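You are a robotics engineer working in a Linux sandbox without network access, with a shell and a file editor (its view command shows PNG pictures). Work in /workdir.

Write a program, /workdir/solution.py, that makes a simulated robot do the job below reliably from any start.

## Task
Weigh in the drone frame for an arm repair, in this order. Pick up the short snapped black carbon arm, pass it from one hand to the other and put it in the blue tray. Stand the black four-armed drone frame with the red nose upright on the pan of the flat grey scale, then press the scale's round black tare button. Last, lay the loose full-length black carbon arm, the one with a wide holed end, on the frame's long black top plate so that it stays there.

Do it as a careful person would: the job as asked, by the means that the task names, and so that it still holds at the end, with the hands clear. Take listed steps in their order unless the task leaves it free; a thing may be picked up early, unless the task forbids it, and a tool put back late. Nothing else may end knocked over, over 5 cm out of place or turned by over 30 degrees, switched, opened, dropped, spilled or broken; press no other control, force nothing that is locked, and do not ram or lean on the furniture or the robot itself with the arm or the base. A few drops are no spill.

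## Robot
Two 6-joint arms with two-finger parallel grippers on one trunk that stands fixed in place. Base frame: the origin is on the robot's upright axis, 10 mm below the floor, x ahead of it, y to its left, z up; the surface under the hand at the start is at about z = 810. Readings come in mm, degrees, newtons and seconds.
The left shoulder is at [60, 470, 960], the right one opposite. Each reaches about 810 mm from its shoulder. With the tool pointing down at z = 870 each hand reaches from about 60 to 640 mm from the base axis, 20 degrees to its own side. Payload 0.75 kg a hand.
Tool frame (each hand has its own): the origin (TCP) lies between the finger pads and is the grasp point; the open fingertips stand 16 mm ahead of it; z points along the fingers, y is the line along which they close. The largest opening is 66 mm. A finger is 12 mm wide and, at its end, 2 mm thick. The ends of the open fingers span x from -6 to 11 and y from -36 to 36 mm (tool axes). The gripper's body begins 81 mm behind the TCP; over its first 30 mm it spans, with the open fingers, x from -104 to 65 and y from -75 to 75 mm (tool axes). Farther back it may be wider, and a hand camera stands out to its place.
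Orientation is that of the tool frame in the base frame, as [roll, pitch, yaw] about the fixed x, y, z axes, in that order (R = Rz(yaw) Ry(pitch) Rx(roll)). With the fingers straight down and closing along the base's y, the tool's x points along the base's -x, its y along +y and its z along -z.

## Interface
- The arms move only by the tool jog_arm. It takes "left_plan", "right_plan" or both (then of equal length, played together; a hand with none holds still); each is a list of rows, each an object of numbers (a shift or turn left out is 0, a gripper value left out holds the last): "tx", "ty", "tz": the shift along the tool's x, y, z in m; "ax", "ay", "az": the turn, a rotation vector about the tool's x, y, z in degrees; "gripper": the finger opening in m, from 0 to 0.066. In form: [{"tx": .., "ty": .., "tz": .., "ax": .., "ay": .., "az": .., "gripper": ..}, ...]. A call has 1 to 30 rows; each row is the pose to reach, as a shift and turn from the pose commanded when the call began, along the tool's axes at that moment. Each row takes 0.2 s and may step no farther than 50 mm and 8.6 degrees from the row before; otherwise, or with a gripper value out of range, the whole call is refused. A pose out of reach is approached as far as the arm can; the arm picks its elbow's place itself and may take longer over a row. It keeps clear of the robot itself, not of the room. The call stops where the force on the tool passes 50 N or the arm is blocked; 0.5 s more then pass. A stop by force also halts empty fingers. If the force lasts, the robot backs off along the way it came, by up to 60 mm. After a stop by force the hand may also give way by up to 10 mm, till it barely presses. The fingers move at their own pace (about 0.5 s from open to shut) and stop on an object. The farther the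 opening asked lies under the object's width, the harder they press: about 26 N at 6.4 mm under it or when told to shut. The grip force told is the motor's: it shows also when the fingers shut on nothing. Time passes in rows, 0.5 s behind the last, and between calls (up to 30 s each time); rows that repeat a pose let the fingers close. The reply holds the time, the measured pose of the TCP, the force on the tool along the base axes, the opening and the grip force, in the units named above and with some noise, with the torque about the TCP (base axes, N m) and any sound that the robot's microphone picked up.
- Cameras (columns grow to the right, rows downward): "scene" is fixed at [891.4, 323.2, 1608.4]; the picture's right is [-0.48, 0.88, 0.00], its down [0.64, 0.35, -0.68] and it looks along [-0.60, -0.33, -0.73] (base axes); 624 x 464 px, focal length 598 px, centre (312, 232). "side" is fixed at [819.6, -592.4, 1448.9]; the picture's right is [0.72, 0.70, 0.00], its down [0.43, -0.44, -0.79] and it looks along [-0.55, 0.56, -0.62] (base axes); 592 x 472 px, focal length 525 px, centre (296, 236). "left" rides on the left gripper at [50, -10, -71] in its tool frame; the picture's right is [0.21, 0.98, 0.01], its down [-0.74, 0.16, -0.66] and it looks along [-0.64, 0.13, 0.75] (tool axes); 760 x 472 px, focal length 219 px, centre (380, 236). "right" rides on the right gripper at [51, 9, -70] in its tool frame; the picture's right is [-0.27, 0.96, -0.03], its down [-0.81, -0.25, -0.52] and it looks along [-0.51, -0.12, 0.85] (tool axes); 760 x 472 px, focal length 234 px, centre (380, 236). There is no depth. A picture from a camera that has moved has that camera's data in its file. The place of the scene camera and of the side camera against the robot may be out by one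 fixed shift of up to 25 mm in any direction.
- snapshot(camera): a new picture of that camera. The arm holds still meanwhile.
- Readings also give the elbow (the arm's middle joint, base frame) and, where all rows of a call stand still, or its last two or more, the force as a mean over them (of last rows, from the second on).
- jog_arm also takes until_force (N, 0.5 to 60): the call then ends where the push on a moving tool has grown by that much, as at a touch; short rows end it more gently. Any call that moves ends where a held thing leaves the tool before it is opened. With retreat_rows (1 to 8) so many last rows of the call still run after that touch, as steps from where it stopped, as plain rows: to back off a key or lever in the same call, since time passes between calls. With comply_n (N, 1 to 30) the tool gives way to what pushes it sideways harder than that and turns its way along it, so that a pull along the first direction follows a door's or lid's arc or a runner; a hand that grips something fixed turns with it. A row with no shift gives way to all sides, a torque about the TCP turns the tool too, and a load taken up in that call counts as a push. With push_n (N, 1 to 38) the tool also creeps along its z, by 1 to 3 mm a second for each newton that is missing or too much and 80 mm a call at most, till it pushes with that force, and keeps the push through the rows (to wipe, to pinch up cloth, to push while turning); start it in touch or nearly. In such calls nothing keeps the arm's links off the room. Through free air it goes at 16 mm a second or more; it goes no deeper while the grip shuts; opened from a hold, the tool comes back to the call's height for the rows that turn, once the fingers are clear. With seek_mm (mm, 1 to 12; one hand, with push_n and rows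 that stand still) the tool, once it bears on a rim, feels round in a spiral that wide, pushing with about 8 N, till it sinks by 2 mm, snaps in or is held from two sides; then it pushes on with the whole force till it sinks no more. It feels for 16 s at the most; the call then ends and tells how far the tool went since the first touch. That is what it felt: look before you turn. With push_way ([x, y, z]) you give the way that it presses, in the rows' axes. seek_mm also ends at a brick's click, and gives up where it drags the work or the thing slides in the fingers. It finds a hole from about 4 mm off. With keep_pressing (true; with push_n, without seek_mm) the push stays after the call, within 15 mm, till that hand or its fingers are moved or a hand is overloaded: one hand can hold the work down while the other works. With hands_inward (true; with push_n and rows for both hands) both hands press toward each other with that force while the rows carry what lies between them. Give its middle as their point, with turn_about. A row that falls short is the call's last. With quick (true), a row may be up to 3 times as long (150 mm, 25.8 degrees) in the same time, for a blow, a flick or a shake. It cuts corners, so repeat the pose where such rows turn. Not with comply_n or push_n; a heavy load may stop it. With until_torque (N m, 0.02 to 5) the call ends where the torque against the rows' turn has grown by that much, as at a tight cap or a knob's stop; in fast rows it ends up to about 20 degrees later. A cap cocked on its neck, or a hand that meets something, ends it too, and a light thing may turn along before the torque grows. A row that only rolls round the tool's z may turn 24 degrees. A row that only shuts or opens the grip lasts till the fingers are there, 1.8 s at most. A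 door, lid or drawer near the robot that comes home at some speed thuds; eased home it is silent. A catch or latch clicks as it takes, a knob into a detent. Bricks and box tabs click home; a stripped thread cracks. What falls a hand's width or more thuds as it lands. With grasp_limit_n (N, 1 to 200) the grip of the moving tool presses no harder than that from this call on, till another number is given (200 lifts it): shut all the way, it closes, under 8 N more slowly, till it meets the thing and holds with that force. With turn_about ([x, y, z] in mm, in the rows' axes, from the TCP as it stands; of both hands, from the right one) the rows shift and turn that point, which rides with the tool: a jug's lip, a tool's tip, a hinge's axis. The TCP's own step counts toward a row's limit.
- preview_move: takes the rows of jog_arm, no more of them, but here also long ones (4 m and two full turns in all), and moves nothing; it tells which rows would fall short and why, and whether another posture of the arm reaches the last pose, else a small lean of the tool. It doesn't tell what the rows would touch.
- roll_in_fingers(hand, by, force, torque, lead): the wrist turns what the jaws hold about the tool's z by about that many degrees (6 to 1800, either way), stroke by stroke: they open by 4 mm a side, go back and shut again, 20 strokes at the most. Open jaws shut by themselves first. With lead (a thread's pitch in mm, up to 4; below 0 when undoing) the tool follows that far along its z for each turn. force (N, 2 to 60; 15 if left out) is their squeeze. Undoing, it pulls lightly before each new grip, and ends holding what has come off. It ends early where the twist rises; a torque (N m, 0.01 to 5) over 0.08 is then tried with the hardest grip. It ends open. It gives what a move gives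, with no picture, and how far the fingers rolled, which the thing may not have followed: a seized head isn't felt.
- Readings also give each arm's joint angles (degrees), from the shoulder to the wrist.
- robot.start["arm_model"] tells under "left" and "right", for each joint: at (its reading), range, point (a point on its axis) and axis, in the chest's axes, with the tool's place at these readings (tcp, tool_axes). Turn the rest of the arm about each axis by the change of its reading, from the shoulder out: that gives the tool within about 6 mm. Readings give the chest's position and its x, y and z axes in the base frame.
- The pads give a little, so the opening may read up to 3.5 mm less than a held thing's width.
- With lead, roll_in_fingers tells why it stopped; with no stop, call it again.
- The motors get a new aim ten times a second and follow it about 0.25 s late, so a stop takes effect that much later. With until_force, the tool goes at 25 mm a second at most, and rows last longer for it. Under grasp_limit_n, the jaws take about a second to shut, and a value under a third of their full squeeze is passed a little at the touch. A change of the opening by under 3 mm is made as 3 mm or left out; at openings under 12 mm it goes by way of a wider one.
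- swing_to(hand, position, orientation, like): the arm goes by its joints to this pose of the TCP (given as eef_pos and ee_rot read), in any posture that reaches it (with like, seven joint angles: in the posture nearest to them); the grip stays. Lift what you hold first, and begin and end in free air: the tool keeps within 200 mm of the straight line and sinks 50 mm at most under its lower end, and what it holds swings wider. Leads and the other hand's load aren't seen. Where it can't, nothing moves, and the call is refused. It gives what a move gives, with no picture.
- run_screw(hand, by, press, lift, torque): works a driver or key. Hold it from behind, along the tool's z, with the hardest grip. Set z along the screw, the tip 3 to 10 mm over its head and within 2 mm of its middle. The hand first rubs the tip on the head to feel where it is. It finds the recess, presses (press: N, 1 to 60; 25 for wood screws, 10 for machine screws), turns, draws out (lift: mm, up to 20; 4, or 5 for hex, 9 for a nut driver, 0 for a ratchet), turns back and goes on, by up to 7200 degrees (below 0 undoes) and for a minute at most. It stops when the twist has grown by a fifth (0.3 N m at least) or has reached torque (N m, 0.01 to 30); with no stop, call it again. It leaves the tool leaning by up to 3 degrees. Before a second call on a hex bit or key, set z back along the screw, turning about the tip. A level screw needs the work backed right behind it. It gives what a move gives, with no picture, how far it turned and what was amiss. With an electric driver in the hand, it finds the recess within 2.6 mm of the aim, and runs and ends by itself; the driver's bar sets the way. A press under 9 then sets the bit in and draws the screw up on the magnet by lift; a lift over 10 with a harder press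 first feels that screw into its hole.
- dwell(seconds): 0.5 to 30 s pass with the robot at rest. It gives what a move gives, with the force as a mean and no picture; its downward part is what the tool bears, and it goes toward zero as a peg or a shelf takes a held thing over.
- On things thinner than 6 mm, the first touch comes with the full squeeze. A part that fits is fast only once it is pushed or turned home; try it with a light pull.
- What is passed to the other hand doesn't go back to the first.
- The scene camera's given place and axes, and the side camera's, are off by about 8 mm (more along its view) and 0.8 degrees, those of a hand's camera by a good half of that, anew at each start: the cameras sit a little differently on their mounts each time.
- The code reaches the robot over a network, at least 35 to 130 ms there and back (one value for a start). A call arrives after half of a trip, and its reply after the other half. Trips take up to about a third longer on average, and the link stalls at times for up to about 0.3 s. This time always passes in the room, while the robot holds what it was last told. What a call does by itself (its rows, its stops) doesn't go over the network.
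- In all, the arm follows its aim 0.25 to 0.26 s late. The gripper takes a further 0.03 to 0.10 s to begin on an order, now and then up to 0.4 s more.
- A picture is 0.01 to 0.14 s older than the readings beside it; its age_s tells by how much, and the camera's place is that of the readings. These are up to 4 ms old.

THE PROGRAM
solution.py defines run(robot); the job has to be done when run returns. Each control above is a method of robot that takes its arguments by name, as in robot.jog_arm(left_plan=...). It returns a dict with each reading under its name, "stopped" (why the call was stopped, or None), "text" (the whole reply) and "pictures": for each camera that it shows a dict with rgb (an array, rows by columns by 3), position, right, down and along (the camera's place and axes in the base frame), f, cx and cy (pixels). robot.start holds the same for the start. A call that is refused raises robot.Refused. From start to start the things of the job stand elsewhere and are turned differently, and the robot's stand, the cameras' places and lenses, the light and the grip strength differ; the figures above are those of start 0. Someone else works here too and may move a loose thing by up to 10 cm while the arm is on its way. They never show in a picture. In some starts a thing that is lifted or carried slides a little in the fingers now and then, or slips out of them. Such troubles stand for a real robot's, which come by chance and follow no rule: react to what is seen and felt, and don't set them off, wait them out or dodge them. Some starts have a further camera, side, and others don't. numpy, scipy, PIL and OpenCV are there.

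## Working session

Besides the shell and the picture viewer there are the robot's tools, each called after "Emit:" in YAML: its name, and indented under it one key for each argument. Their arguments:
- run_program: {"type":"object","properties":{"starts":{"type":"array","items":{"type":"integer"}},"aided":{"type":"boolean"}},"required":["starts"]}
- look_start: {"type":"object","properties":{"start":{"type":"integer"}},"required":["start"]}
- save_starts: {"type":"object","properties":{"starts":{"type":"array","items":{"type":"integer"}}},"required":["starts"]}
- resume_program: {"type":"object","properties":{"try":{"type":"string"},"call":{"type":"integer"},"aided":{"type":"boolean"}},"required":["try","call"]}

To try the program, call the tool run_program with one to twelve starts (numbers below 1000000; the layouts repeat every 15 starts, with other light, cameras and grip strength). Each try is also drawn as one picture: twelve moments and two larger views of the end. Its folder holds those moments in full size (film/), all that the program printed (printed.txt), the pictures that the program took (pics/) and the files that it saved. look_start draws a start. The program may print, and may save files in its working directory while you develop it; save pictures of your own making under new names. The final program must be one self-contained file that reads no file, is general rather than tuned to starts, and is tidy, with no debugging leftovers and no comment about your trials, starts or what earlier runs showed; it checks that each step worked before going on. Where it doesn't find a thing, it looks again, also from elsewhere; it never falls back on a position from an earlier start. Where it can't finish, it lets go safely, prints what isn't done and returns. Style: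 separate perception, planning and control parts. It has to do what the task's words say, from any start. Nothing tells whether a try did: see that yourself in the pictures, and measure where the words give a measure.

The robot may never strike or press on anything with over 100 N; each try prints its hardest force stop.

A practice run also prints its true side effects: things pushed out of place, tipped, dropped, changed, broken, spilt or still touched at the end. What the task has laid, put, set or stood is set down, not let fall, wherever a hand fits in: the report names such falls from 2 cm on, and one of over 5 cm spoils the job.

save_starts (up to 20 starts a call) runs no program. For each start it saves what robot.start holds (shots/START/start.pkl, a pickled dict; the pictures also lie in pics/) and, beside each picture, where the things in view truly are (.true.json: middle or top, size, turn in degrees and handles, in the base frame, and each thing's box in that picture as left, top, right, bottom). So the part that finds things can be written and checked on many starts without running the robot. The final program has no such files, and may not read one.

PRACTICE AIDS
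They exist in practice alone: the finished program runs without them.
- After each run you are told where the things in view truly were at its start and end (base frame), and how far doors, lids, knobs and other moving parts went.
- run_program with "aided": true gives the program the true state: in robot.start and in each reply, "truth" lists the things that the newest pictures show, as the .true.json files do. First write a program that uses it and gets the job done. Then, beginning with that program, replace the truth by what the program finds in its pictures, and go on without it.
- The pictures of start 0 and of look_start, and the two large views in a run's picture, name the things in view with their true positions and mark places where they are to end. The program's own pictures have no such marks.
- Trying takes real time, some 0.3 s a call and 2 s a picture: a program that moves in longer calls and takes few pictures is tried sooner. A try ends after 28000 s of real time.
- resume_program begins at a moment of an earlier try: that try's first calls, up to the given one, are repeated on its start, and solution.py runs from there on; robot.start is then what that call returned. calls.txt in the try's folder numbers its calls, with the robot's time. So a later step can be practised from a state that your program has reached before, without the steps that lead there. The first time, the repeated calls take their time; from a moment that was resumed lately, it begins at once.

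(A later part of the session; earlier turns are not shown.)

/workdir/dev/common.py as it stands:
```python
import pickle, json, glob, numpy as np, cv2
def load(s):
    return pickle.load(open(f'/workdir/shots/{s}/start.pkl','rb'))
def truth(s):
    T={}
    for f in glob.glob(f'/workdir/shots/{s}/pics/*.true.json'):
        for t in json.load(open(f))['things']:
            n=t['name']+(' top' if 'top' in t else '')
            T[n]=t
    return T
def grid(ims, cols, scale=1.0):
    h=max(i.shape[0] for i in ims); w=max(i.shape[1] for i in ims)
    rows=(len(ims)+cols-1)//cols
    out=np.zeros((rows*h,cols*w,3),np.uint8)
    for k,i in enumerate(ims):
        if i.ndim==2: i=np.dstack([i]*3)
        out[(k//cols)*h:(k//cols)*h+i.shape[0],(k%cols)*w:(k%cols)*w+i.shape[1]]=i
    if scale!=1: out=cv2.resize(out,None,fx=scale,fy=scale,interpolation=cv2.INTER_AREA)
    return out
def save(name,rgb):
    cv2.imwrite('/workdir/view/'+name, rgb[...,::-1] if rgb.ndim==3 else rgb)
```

View /workdir/view/scene_a.png

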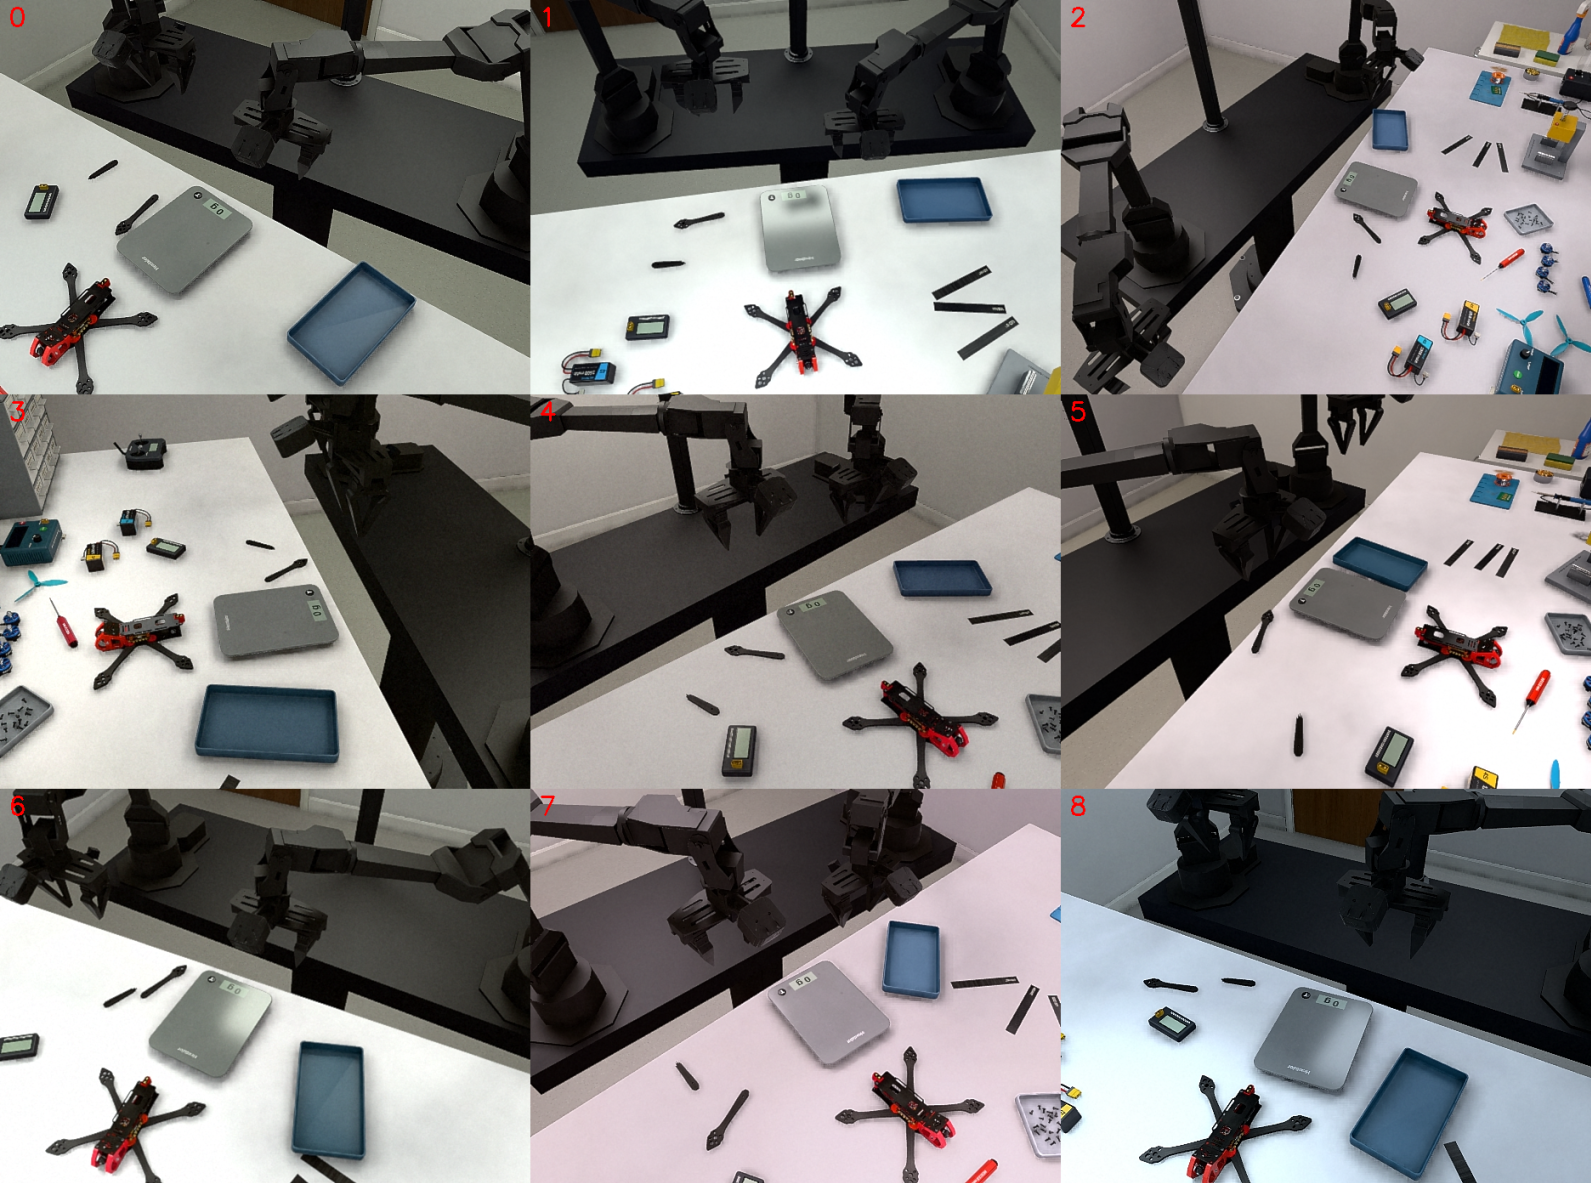

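View /workdir/view/side_a.png

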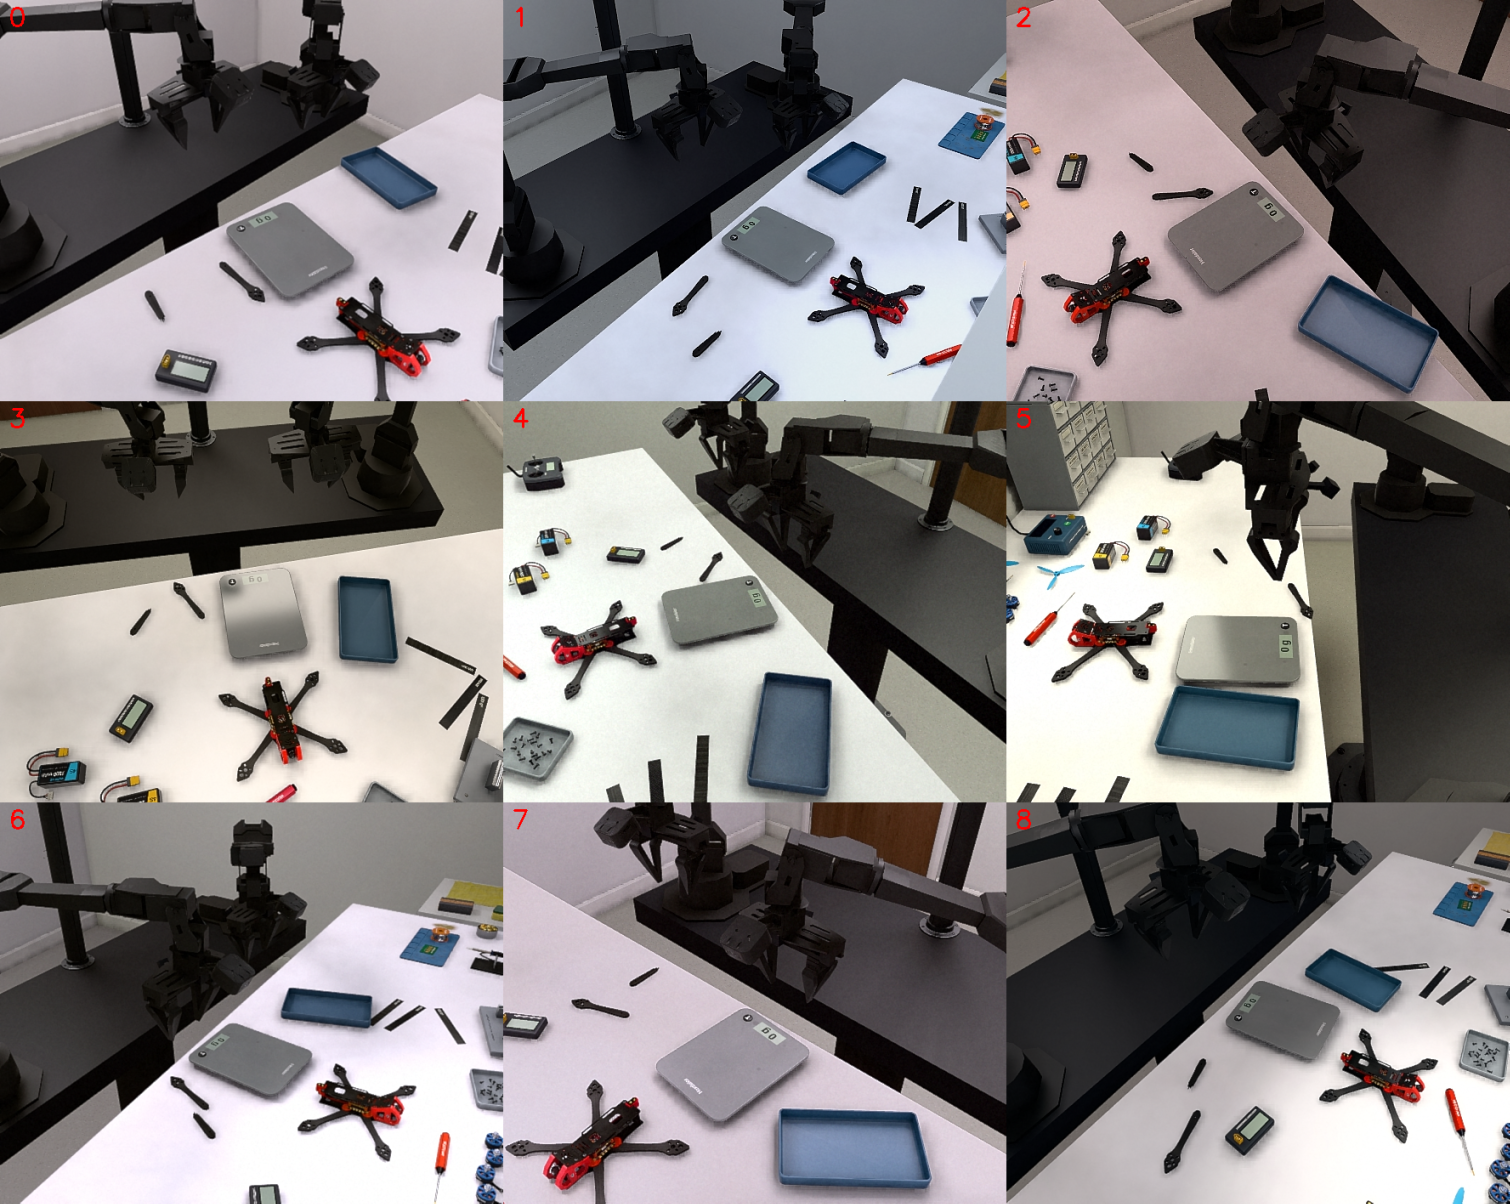

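View /workdir/view/right_a.png

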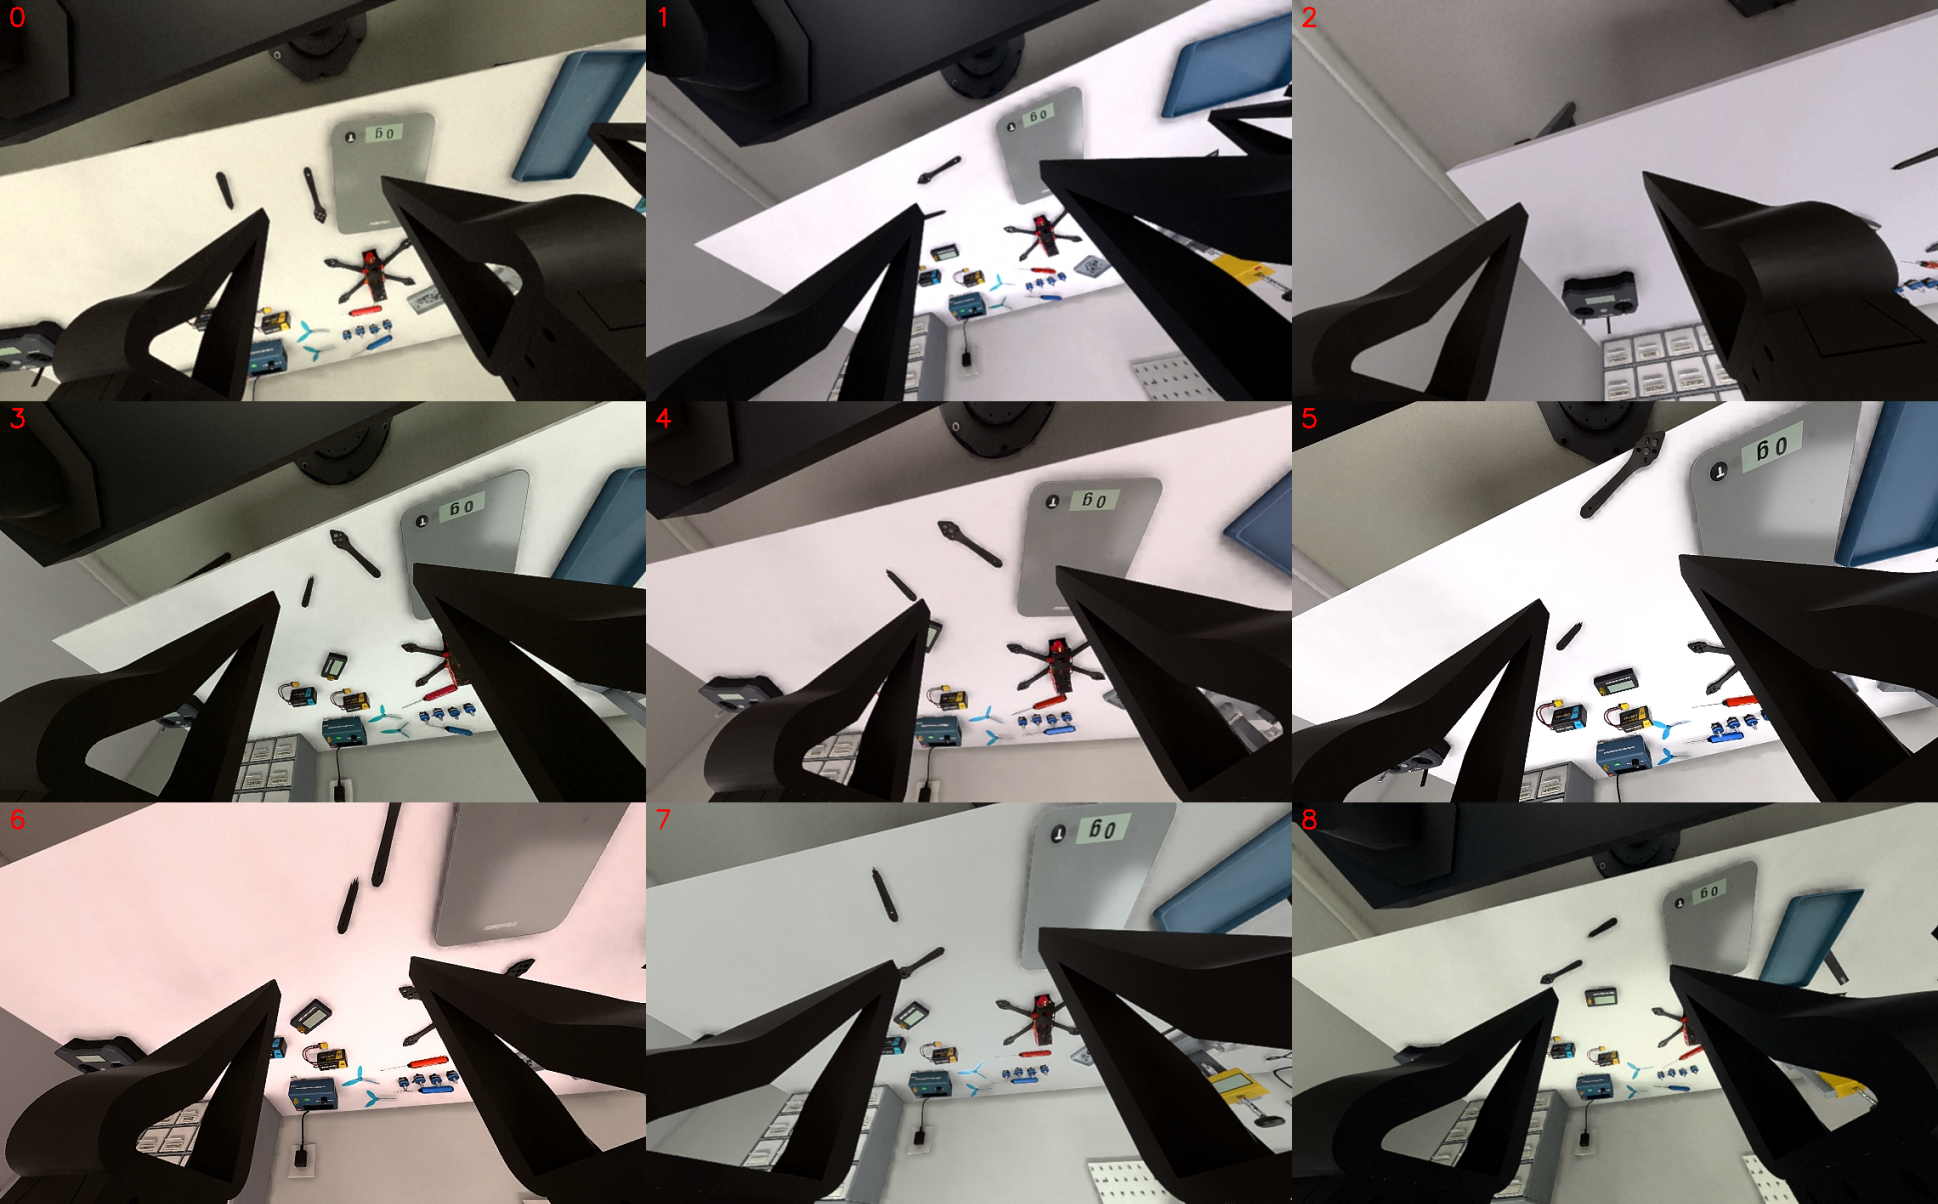

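View /workdir/view/scene_b.png

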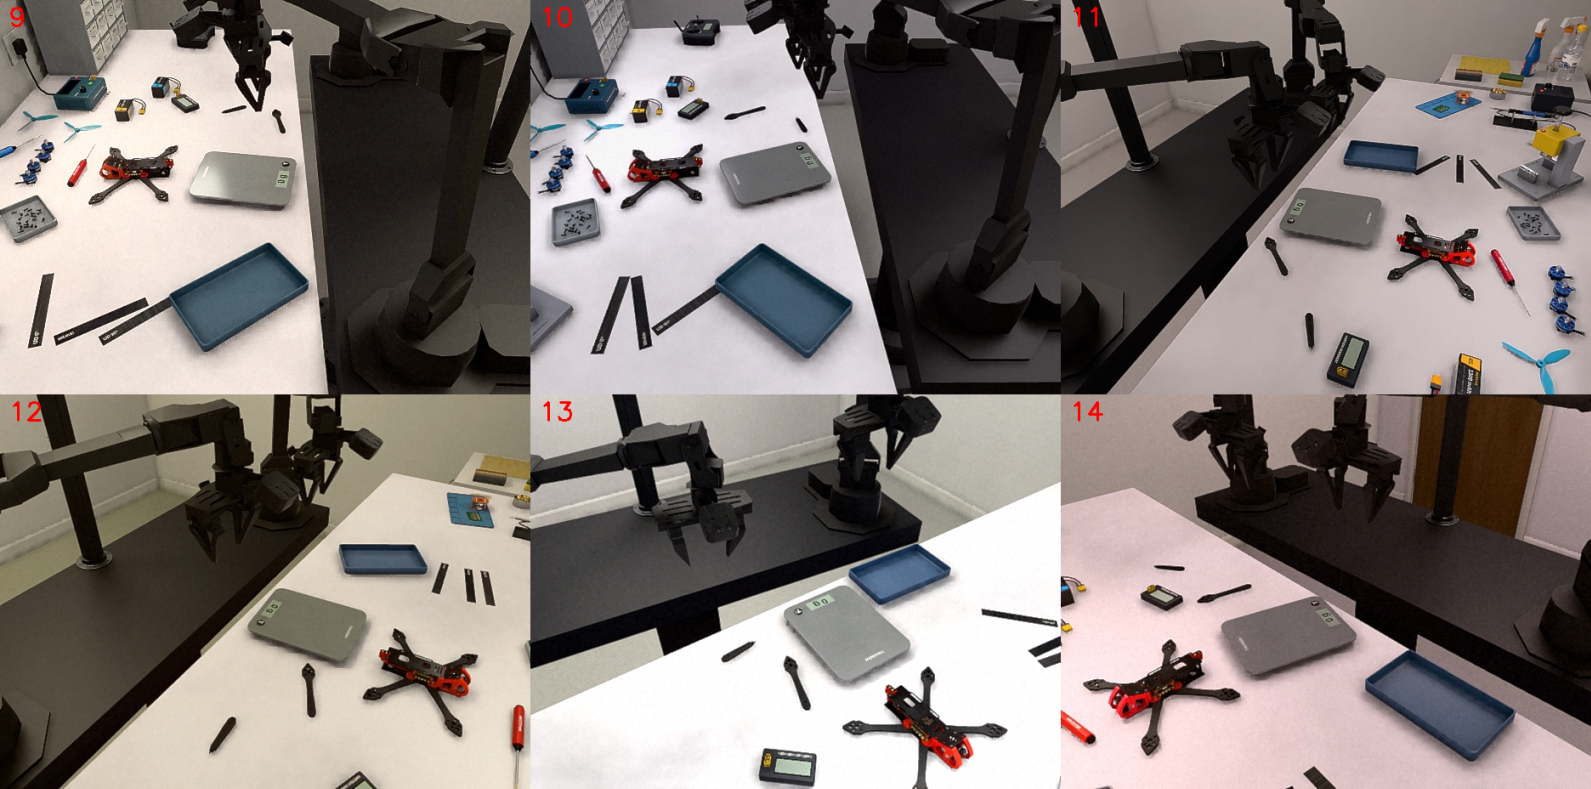

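```bash
cd /workdir/dev; python3 -c "
from common import *
from scipy.spatial.transform import Rotation as R
np.set_printoptions(precision=2,suppress=True,linewidth=200)
for s in range(20):
    st=load(s)
    for h in ['left','right']:
        Rm=R.from_euler('xyz',st[h+'_ee_rot'],degrees=True).as_matrix(); p=np.array(st[h+'_eef_pos']); c=st['pictures'][h]
        print(s,h,Rm.T@(c['position']-p),Rm.T@c['along'],c['f'],c['rgb'].shape[:2],end=' | ')
    print([(k,st['pictures'][k]['position'],st['pictures'][k]['f'],st['pictures'][k]['rgb'].shape[:2]) for k in ['scene']])
ims=[]
for s,c,box in [(5,'side',(150,0,450,240)),(3,'side',(80,0,440,140)),(4,'side',(150,0,450,220)),(7,'side',(100,0,440,230))]:
    im=load(s)['pictures'][c]['rgb'][box[1]:box[3],box[0]:box[2]]
    im=(255*(im/255.)**0.5).astype(np.uint8)
    ims.append(cv2.resize(im,None,fx=2.5,fy=2.5,interpolation=cv2.INTER_CUBIC))
save('grip.png',grid(ims,2))
"
```

```text
0 left [ 50.12  -9.86 -70.77] [-0.64  0.13  0.75] 218.7 (472, 760) | 0 right [ 50.9    9.93 -71.37] [-0.51 -0.12  0.85] 233.9 (472, 760) | [('scene', array([ 891.4,  323.2, 1608.4]), 597.7, (464, 624))]
1 left [ 52.78 -19.37 -67.02] [-0.62  0.13  0.77] 196.8 (472, 760) | 1 right [ 48.67  11.69 -69.85] [-0.52 -0.13  0.85] 185.3 (472, 760) | [('scene', array([ 908.8,  -69.9, 1672.8]), 491.1, (464, 624))]
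2 left [ 45.16  -9.31 -65.59] [-0.59  0.18  0.79] 221.9 (472, 760) | 2 right [ 50.3   19.73 -67.09] [-0.57 -0.09  0.81] 231.1 (472, 760) | [('scene', array([ 728.6, -789. , 1707.4]), 479.3, (464, 624))]
3 left [ 47.05  -7.74 -64.44] [-0.53  0.09  0.85] 192.1 (472, 760) | 3 right [ 46.93   7.98 -65.96] [-0.51 -0.18  0.84] 222.4 (472, 760) | [('scene', array([ 510.6,  760.1, 1433.2]), 547.9, (464, 624))]
4 left [ 48.58 -10.55 -68.11] [-0.56  0.09  0.82] 220.5 (472, 760) | 4 right [ 53.89  13.98 -69.57] [-0.57 -0.19  0.8 ] 234.3 (472, 760) | [('scene', array([ 837.6, -533. , 1453.4]), 504.6, (464, 624))]
5 left [ 47.85 -17.35 -70.64] [-0.52  0.14  0.84] 204.2 (472, 760) | 5 right [ 49.37  15.09 -66.75] [-0.54 -0.16  0.83] 235.2 (472, 760) | [('scene', array([ 747.5, -472.5, 1412.5]), 477.5, (464, 624))]
6 left [ 53.57 -14.24 -68.04] [-0.62  0.17  0.77] 188.9 (472, 760) | 6 right [ 51.42   8.94 -68.71] [-0.61 -0.13  0.78] 219.8 (472, 760) | [('scene', array([ 848. ,  248. , 1578.5]), 543.6, (464, 624))]
7 left [ 52.12 -11.71 -70.72] [-0.52  0.18  0.83] 195.3 (472, 760) | 7 right [ 49.17  13.8  -67.6 ] [-0.63 -0.16  0.76] 212.2 (472, 760) | [('scene', array([ 780.2, -462. , 1587.7]), 530.3, (464, 624))]
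8 left [ 57.48  -7.68 -68.49] [-0.56  0.19  0.81] 186.7 (472, 760) | 8 right [ 52.86  11.17 -68.17] [-0.59 -0.1   0.8 ] 190.6 (472, 760) | [('scene', array([ 871.7,  273. , 1497.4]), 542.2, (464, 624))]
9 left [ 52.42 -14.08 -70.57] [-0.61  0.12  0.79] 187.1 (472, 760) | 9 right [ 46.42  16.68 -71.05] [-0.55 -0.19  0.81] 188.9 (472, 760) | [('scene', array([ 273.2,  804.1, 1426.5]), 521.6, (464, 624))]
10 left [ 48.02 -15.69 -70.52] [-0.52  0.09  0.85] 202.6 (472, 760) | 10 right [ 50.68   8.15 -70.44] [-0.53 -0.19  0.82] 211.9 (472, 760) | [('scene', array([ 339.5,  893. , 1434.5]), 521.4, (464, 624))]
11 left [ 49.63 -15.41 -64.33] [-0.53  0.18  0.83] 187.7 (472, 760) | 11 right [ 54.83  10.74 -62.74] [-0.63 -0.22  0.75] 209.5 (472, 760) | [('scene', array([ 619.6, -624.9, 1412.1]), 454.7, (464, 624))]
12 left [ 48.58 -13.94 -64.62] [-0.6   0.14  0.79] 201.5 (472, 760) | 12 right [ 49.07  13.85 -67.86] [-0.54 -0.18  0.82] 208.8 (472, 760) | [('scene', array([ 643.8, -580.4, 1427.4]), 506.8, (464, 624))]
13 left [ 53.64  -8.84 -68.27] [-0.63  0.21  0.75] 199.4 (472, 760) | 13 right [ 54.49  17.89 -70.91] [-0.56 -0.18  0.81] 198.9 (472, 760) | [('scene', array([ 939.7, -156.6, 1480.2]), 532.0, (464, 624))]
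14 left [ 54.58  -7.9  -66.41] [-0.54  0.08  0.84] 197.2 (472, 760) | 14 right [ 44.84  13.9  -66.41] [-0.58 -0.19  0.79] 191.3 (472, 760) | [('scene', array([ 860.6,  656.5, 1386.9]), 585.5, (464, 624))]
15 left [ 47.46  -8.1  -65.58] [-0.57  0.18  0.8 ] 185.7 (472, 760) | 15 right [ 45.08  20.29 -68.2 ] [-0.54 -0.07  0.84] 186.5 (472, 760) | [('scene', array([ 984.9,  368.5, 1494.1]), 590.1, (464, 624))]
16 left [ 51.09 -17.41 -65.56] [-0.61  0.13  0.78] 203.5 (472, 760) | 16 right [ 55.8   10.85 -71.53] [-0.57 -0.19  0.8 ] 231.3 (472, 760) | [('scene', array([ 752.2,  465.1, 1628.8]), 559.0, (464, 624))]
17 left [ 48.97  -7.   -67.34] [-0.58  0.17  0.8 ] 203.8 (472, 760) | 17 right [ 49.85  20.23 -71.53] [-0.62 -0.1   0.78] 222.4 (472, 760) | [('scene', array([ 634.8, -471.9, 1559.5]), 445.9, (464, 624))]
18 left [ 52.96 -12.73 -66.43] [-0.64  0.15  0.75] 194.4 (472, 760) | 18 right [ 47.83  17.4  -65.75] [-0.63 -0.15  0.76] 186.8 (472, 760) | [('scene', array([ 842.1,  465.2, 1547.9]), 583.0, (464, 624))]
19 left [ 52.97 -12.43 -70.49] [-0.53  0.18  0.83] 198.2 (472, 760) | 19 right [ 50.16  18.08 -68.83] [-0.57 -0.11  0.81] 191.7 (472, 760) | [('scene', array([ 737. ,  383.6, 1660.2]), 535.4, (464, 624))]
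```

View /workdir/view/grip.png

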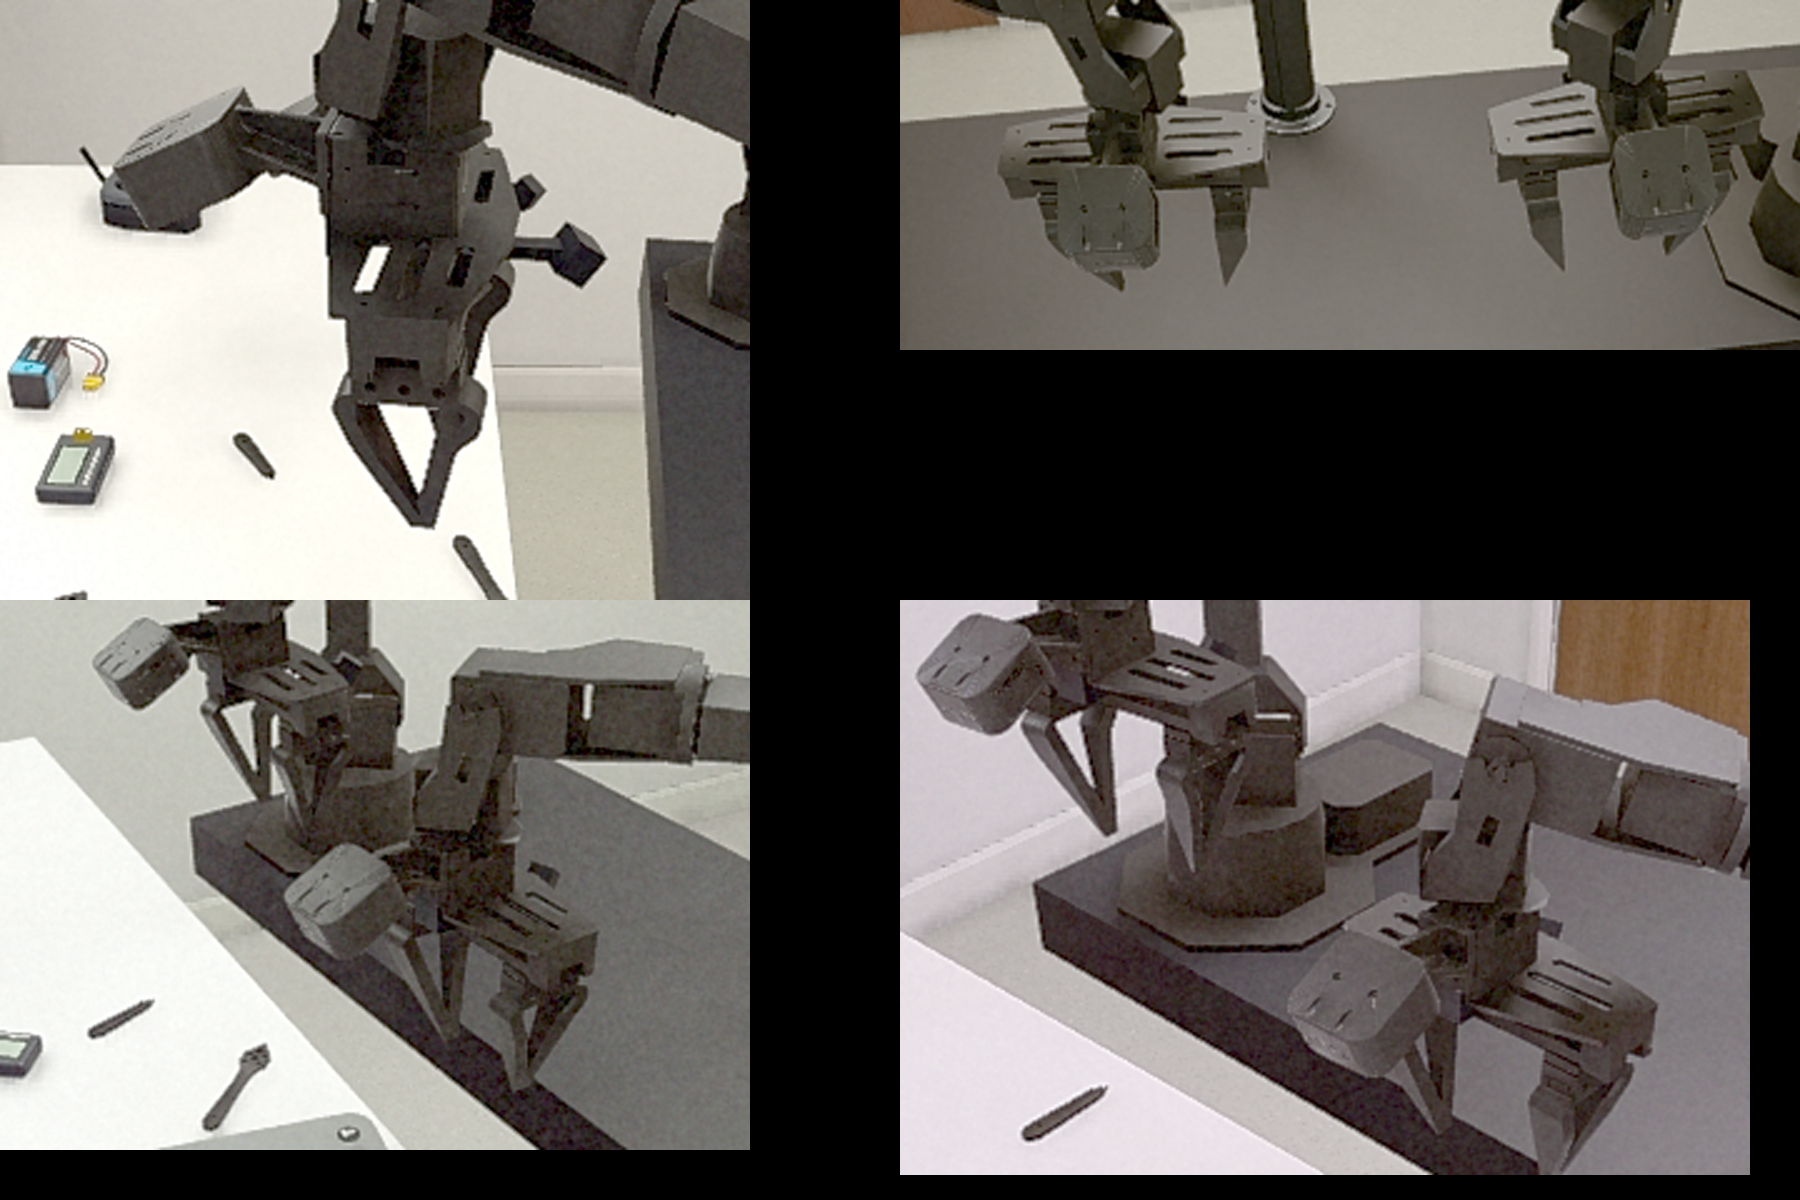

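```bash
cd /workdir; cat > solution.py <<'E'
import numpy as np, pickle, time, os, sys
from scipy.spatial.transform import Rotation as Rot
np.set_printoptions(precision=1,suppress=True,linewidth=200)
def run(robot):
    print(os.getcwd(), os.listdir('.'), os.path.exists('/workdir/dev'), sys.version, os.cpu_count(), [a for a in dir(robot) if not a.startswith('_')])
    st=robot.start
    t=time.time()
    r=robot.jog_arm(right_plan=[{'tx':0}]*2); print(time.time()-t, list(r), list(r['pictures'])); print(r['text'])
    r=robot.preview_move(right_plan=[{'tx':-0.1},{'tx':-0.5}]); print(r)
    t=time.time()
    r=robot.jog_arm(right_plan=[{'tz':0.02*i} for i in range(1,6)]); print(time.time()-t); print(r['text'])
    t=time.time()
    r=robot.snapshot(camera='right'); print(time.time()-t, list(r)); print(r['text'])
    r=robot.swing_to(hand='right',position=[400,-270,880],orientation=[180,0,180]); print(r['text'])
    r=robot.dwell(seconds=1); print(r['text'])
    r=robot.jog_arm(right_plan=[{'tz':0.005*i,'gripper':0.03} for i in range(1,16)],until_force=6); print(r['text']); print(r['stopped'])
    r=robot.dwell(seconds=1); print(r['text'])
    r=robot.snapshot(camera='right')
    r=robot.jog_arm(right_plan=[{'tx':0}]*2); print(r['text'])
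    r=robot.jog_arm(right_plan=[{'tz':-0.02}]*2); print(r['text'])
    print(r.get('truth'))
E
```

```text
(no output)
```

Emit:
run_program:
  starts: [0]
  aided: true

```text
start 0: the program ran to its end; ended at 12 s after 11 calls; force stops 0; side effects: none; picture: runs/002_start0/film.png
truly, at the start (base frame, mm): snapped carbon arm middle [350.0, -341.0, 812.0], turned -14.0 degrees; parts tray top [435.0, 277.0, 812.0], turned 164.0 degrees; drone frame middle [657.0, -129.0, 827.0], turned -94.0 degrees; bench scale pan top [440.0, -76.0, 828.0], turned -103.0 degrees; bench scale tare button middle [326.0, -107.0, 829.0], slid to -0.0 (shut 0.0, open 2.0); spare carbon arm middle [417.0, -196.0, 812.0], turned -4.0 degrees; carbon top plate middle [645.0, -128.0, 841.0], turned -94.0 degrees; bench scale middle [422.0, -72.0, 819.0], turned -103.0 degrees; parts tray middle [435.0, 277.0, 821.0], turned 164.0 degrees; drone battery socket middle [588.0, -128.0, 839.0], turned -94.0 degrees; battery checker middle [487.0, -383.0, 823.0], turned -150.0 degrees; rear left drone arm middle [625.0, -70.0, 816.0], turned 124.0 degrees; crosswise carbon strip end middle [653.0, 194.0, 810.0], turned to 0.0 degrees (shut -100.0, open 100.0); rear right drone arm middle [618.0, -183.0, 816.0], turned -132.0 degrees; crosswise carbon strip middle [643.0, 268.0, 810.0], turned -82.0 degrees; middle plate with press nuts middle [666.0, -129.0, 821.0], turned -94.0 degrees
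truly, at the end (base frame, mm): snapped carbon arm middle [350.0, -341.0, 812.0], turned -14.0 degrees; parts tray top [435.0, 277.0, 812.0], turned 164.0 degrees; drone frame middle [657.0, -129.0, 827.0], turned -94.0 degrees; bench scale pan top [440.0, -76.0, 828.0], turned -103.0 degrees; bench scale tare button middle [326.0, -107.0, 829.0], slid to -0.0 (shut 0.0, open 2.0); spare carbon arm middle [417.0, -196.0, 812.0], turned -4.0 degrees; carbon top plate middle [645.0, -128.0, 841.0], turned -94.0 degrees; battery checker middle [487.0, -383.0, 823.0], turned -150.0 degrees; bench scale middle [422.0, -72.0, 819.0], turned -103.0 degrees; rear right drone arm middle [618.0, -183.0, 816.0], turned -132.0 degrees; drone battery socket middle [588.0, -128.0, 839.0], turned -94.0 degrees; parts tray middle [435.0, 277.0, 821.0], turned 164.0 degrees; rear left drone arm middle [625.0, -70.0, 816.0], turned 124.0 degrees; middle plate with press nuts middle [666.0, -129.0, 821.0], turned -94.0 degrees; front right drone arm middle [706.0, -189.0, 816.0], turned -56.0 degrees; carbon nose plate middle [711.0, -132.0, 848.0], turned -94.0 degrees
truly, parts that move: bench scale tare button slides from 0 (shut) to 2 (open) mm: -0 at the start, -0 to -0 on the way, -0 at the end; crosswise carbon strip end turns from -100 (shut) to 100 (open) degrees: 0 at the start, 0 to 0 on the way, 0 at the end
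8.1, -388.9, 1221.2]
right joints allow a turn about the tool's z of: [140.0, -200.0]
chest position: [0.0, 0.1, 960.1]
chest axes: [[1.0, 0.0, 0.0], [0.0, 1.0, 0.0], [0.0, 0.0, 1.0]]
[{'name': 'snapped carbon arm', 'centre': [350.0, -341.0, 812.0], 'size': [77.0, 15.0, 5.0], 'yaw': -14.0, 'tilt': 0, 'foot_top_z': [810.0, 815.0]}, {'name': 'parts tray', 'top': [435.0, 277.0, 812.0], 'size': [200.0, 110.0], 'yaw': 164.0}, {'name': 'drone frame', 'centre': [657.0, -129.0, 827.0], 'size': [49.0, 157.0, 35.0], 'yaw': -94.0, 'tilt': 0, 'foot_top_z': [810.0, 845.0]}, {'name': 'bench scale pan', 'top': [440.0, -76.0, 828.0], 'size': [146.0, 140.0], 'yaw': -103.0}, {'name': 'bench scale tare button', 'centre': [326.0, -107.0, 829.0], 'handles': [[326.0, -107.0, 831.0]], 'moves': 'slides', 'axis': [0.0, 0.0, -1.0], 'now': -0.0, 'shut_open': [0.0, 2.0]}, {'name': 'spare carbon arm', 'centre': [417.0, -196.0, 812.0], 'size': [125.0, 26.0, 5.0], 'yaw': -4.0, 'tilt': 0, 'foot_top_z': [810.0, 815.0]}, {'name': 'carbon top plate', 'centre': [645.0, -128.0, 841.0], 'size': [43.0, 107.0, 2.0], 'yaw': -94.0, 'tilt': 0, 'foot_top_z': [840.0, 842.0]}, {'name': 'battery checker', 'centre': [487.0, -383.0, 823.0], 'size': [84.0, 48.0, 26.0], 'yaw': -150.0, 'tilt': 0, 'foot_top_z': [810.0, 836.0]}, {'name': 'bench scale', 'centre': [422.0, -72.0, 819.0], 'size': [170.0, 220.0, 18.0], 'yaw': -103.0, 'tilt': 0, 'foot_top_z': [810.0, 828.0]}, {'name': 'rear right drone arm', 'centre': [618.0, -183.0, 816.0], 'size': [125.0, 26.0, 5.0], 'yaw': -132.0, 'tilt': 180, 'foot_top_z': [814.0, 819.0]}, {'name': 'drone battery socket', 'centre': [588.0, -128.0, 839.0], 'size': [8.0, 16.0, 16.0], 'yaw': -94.0, 'tilt': 0, 'foot_top_z': [831.0, 846.0]}, {'name': 'parts tray', 'centre': [435.0, 277.0, 821.0],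 'size': [210.0, 120.0, 22.0], 'yaw': 164.0, 'tilt': 0, 'foot_top_z': [810.0, 832.0]}, {'name': 'rear left drone arm', 'centre': [625.0, -70.0, 816.0], 'size': [125.0, 26.0, 5.0], 'yaw': 124.0, 'tilt': 180, 'foot_top_z': [814.0, 819.0]}, {'name': 'middle plate with press nuts', 'centre': [666.0, -129.0, 821.0], 'size': [51.0, 57.0, 5.0], 'yaw': -94.0, 'tilt': 180, 'foot_top_z': [819.0, 823.0]}, {'name': 'front right drone arm', 'centre': [706.0, -189.0, 816.0], 'size': [125.0, 26.0, 5.0], 'yaw': -56.0, 'tilt': 180, 'foot_top_z': [814.0, 819.0]}, {'name': 'carbon nose plate', 'centre': [711.0, -132.0, 848.0], 'size': [35.0, 27.0, 2.0], 'yaw': -94.0, 'tilt': 25, 'foot_top_z': [841.0, 855.0]}]
```

```bash
cd /workdir; ls -R runs | head -50; grep -v -E "^left|^chest" runs/002_start0/printed.txt | cut -c1-900 | head -130; cat runs/002_start0/calls.txt | cut -c1-200
```

```text
runs:
002_start0

runs/002_start0:
calls.txt
film
film.png
pics
printed.txt
solution.py

runs/002_start0/film:
00_0s.png
01_0s.png
02_5s.png
03_5s.png
04_5s.png
05_5s.png
06_11s.png
07_11s.png
08_11s.png
09_11s.png
10_12s.png
11_12s.png

runs/002_start0/pics:
000_left.json
000_left.png
000_right.json
000_right.png
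000_scene.json
000_scene.png
000_side.json
000_side.png
004_right.json
004_right.png
010_right.json
010_right.png
/workdir/runs/002_start0 ['.link', 'solution.py', 'printed.txt', 'pics'] True 3.13.15 (main, Aug  5 2026, 12:25:43) [GCC 15.3.0] 2 ['Refused', 'start']
0.664008617401123 ['stopped', 'text', 'clock', 'left_eef_pos', 'left_ee_rot', 'left_wrist_force', 'left_mean force', 'left_torque', 'left_finger_gap', 'left_gripper_force', 'left_joint angles', 'left_elbow', 'right_eef_pos', 'right_ee_rot', 'right_wrist_force', 'right_mean force', 'right_torque', 'right_finger_gap', 'right_gripper_force', 'right_joint angles', 'right_elbow', "right joints allow a turn about the tool's z of", 'chest position', 'chest axes', 'truth', 'pictures'] []
clock: 1.0
right_eef_pos: [307.3, -176.2, 1062.8]
right_ee_rot: [-179.3, -0.4, -180.0]
right_wrist_force: [0.9, -1.1, -0.5]
right_mean force: [-0.23, -0.23, -0.65]
right_torque: [-0.04, -0.04, 0.01]
right_finger_gap: 66.0
right_gripper_force: 0.2
right_joint angles: [49.9, 5.3, 0.0, 83.0, -0.1, 92.6, 49.9]
right_elbow: [116.1, -403.0, 1253.0]
right joints allow a turn about the tool's z of: [120.0, -220.0]
{'stopped': None, 'text': 'right hand would fall short: row 2 (row 2: the arm is stretched; short by 314.0 mm and 0.0 degrees; no clear posture reaches the last pose from here)', 'right hand would fall short': 'row 2 (row 2: the arm is stretched; short by 314.0 mm and 0.0 degrees; no clear posture reaches the last pose from here)', 'truth': [{'name': 'snapped carbon arm', 'centre': [350.0, -341.0, 812.0], 'size': [77.0, 15.0, 5.0], 'yaw': -14.0, 'tilt': 0, 'foot_top_z': [810.0, 815.0]}, {'name': 'parts tray', 'top': [435.0, 277.0, 812.0], 'size': [200.0, 110.0], 'yaw': 164.0}, {'name': 'drone frame', 'centre': [657.0, -129.0, 827.0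], 'size': [49.0, 157.0, 35.0], 'yaw': -94.0, 'tilt': 0, 'foot_top_z': [810.0, 845.0]}, {'name': 'bench scale pan', 'top': [440.0, -76.0, 828.0], 'size': [146.0, 140.0], 'yaw': -103.0}, {'name': 'bench scale tare button', 'centre': [326.0, -107.0, 829.0], 'hand
1.0426273345947266
clock: 2.6
right_eef_pos: [307.5, -177.7, 969.1]
right_ee_rot: [-180.0, 0.1, 179.9]
right_wrist_force: [2.7, 2.2, 7.1]
right_torque: [-0.33, 0.13, 0.02]
right_finger_gap: 66.0
right_gripper_force: 0.0
right_joint angles: [49.8, 6.7, 0.0, 99.2, -0.1, 74.0, 49.9]
right_elbow: [120.9, -397.9, 1251.2]
right joints allow a turn about the tool's z of: [120.0, -220.0]
0.6864697933197021 ['stopped', 'text', 'taken', 'truth', 'pictures']
taken
clock: 3.8
right_eef_pos: [399.5, -268.7, 880.1]
right_ee_rot: [-180.0, 0.0, -180.0]
right_wrist_force: [3.5, 2.0, 6.1]
right_torque: [-0.15, 0.24, -0.02]
right_finger_gap: 66.0
right_gripper_force: 0.1
right_joint angles: [30.6, 15.4, 0.0, 105.4, 0.0, 59.2, 30.5]
right_elbow: [177.9, -400.0, 1233.9]
clock: 5.4
right_eef_pos: [399.7, -269.4, 879.6]
right_ee_rot: [180.0, -0.1, -180.0]
right_wrist_force: [2.2, 1.9, 5.7]
right_mean force: [2.34, 2.21, 6.06]
right_torque: [-0.12, 0.27, -0.03]
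right_finger_gap: 66.0
right_gripper_force: 0.0
right_joint angles: [30.6, 15.5, 0.0, 105.4, 0.0, 59.2, 30.5]
right_elbow: [177.9, -400.0, 1233.0]
clock: 8.6
right_eef_pos: [399.7, -270.4, 825.4]
right_ee_rot: [-179.8, -0.3, 180.0]
right_wrist_force: [-2.0, -1.7, -0.6]
right_torque: [0.27, -0.29, -0.06]
right_finger_gap: 29.8
right_gripper_force: 0.1
right_joint angles: [30.5, 21.4, 0.0, 108.4, 0.0, 50.6, 30.5]
right_elbow: [202.1, -386.1, 1217.1]
right joints allow a turn about the tool's z of: [140.0, -200.0]
stopped in row 13 (right hand): the force on the tool changed by as much as was asked; the commanded pose now lies on the row's line, as far along as the tool got
stopped in row 13 (right hand): the force on the tool changed by as much as was asked; the commanded pose now lies on the row's line, as far along as the tool got
clock: 10.1
right_eef_pos: [399.7, -270.4, 825.4]
right_ee_rot: [-179.8, -0.3, 180.0]
right_wrist_force: [5.7, 3.3, -0.9]
right_mean force: [4.53, 2.28, -0.29]
right_torque: [0.06, -0.09, 0.02]
right_finger_gap: 29.5
right_gripper_force: 0.1
right_joint angles: [30.5, 21.4, 0.0, 108.4, -0.1, 50.6, 30.5]
right_elbow: [202.1, -386.1, 1217.1]
clock: 11.2
right_eef_pos: [399.7, -270.4, 825.4]
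right_ee_rot: [-179.8, -0.3, 180.0]
right_wrist_force: [5.4, 2.9, -0.7]
right_mean force: [5.83, 3.15, -0.24]
right_torque: [0.09, -0.19, -0.05]
right_finger_gap: 29.5
right_gripper_force: 0.2
right_joint angles: [30.5, 21.4, 0.0, 108.4, -0.1, 50.6, 30.5]
right_elbow: [202.1, -386.1, 1217.1]
right joints allow a turn about the tool's z of: [140.0, -200.0]
clock: 12.2
right_eef_pos: [392.8, -274.1, 835.9]
right_ee_rot: [-178.7, -2.2, 180.0]
right_wrist_force: [-2.7, -0.8, -9.7]
right_torque: [0.22, -0.32, -0.01]
right_finger_gap: 30.0
right_gripper_force: 0.1
right_joint angles: [30.5, 20.3, 0.0, 108.0, 0.0, 54.4, 30.5]
right_elbow: [198.1, -388.9, 1221.2]
right joints allow a turn about the tool's z of: [140.0, -200.0]
[{'name': 'snapped carbon arm', 'centre': [350.0, -341.0, 812.0], 'size': [77.0, 15.0, 5.0], 'yaw': -14.0, 'tilt': 0, 'foot_top_z': [810.0, 815.0]}, {'name': 'parts tray', 'top': [435.0, 277.0, 812.0], 'size': [200.0, 110.0], 'yaw': 164.0}, {'name': 'drone frame', 'centre': [657.0, -129.0, 827.0], 'size': [49.0, 157.0, 35.0], 'yaw': -94.0, 'tilt': 0, 'foot_top_z': [810.0, 845.0]}, {'name': 'bench scale pan', 'top': [440.0, -76.0, 828.0], 'size': [146.0, 140.0], 'yaw': -103.0}, {'name': 'bench scale tare button', 'centre': [326.0, -107.0, 829.0], 'handles': [[326.0, -107.0, 831.0]], 'moves': 'slides', 'axis': [0.0, 0.0, -1.0], 'now': -0.0, 'shut_open': [0.0, 2.0]}, {'name': 'spare carbon arm', 'centre': [417.0, -196.0, 812.0], 'size': [125.0, 26.0, 5.0], 'yaw': -4.0, 'tilt': 0, 'foot_top_z': [810.0, 815.0]}, {'name': 'carbon top plate', 'centre': [645.0, -128.0, 841.0], 'size': [43.0, 107
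1 1.0 s jog_arm
2 1.0 s preview_move
3 2.6 s jog_arm
4 2.7 s snapshot
5 3.8 s swing_to
6 5.4 s dwell
7 8.6 s jog_arm
8 10.1 s dwell
9 10.2 s snapshot
10 11.2 s jog_arm
11 12.2 s jog_arm
```

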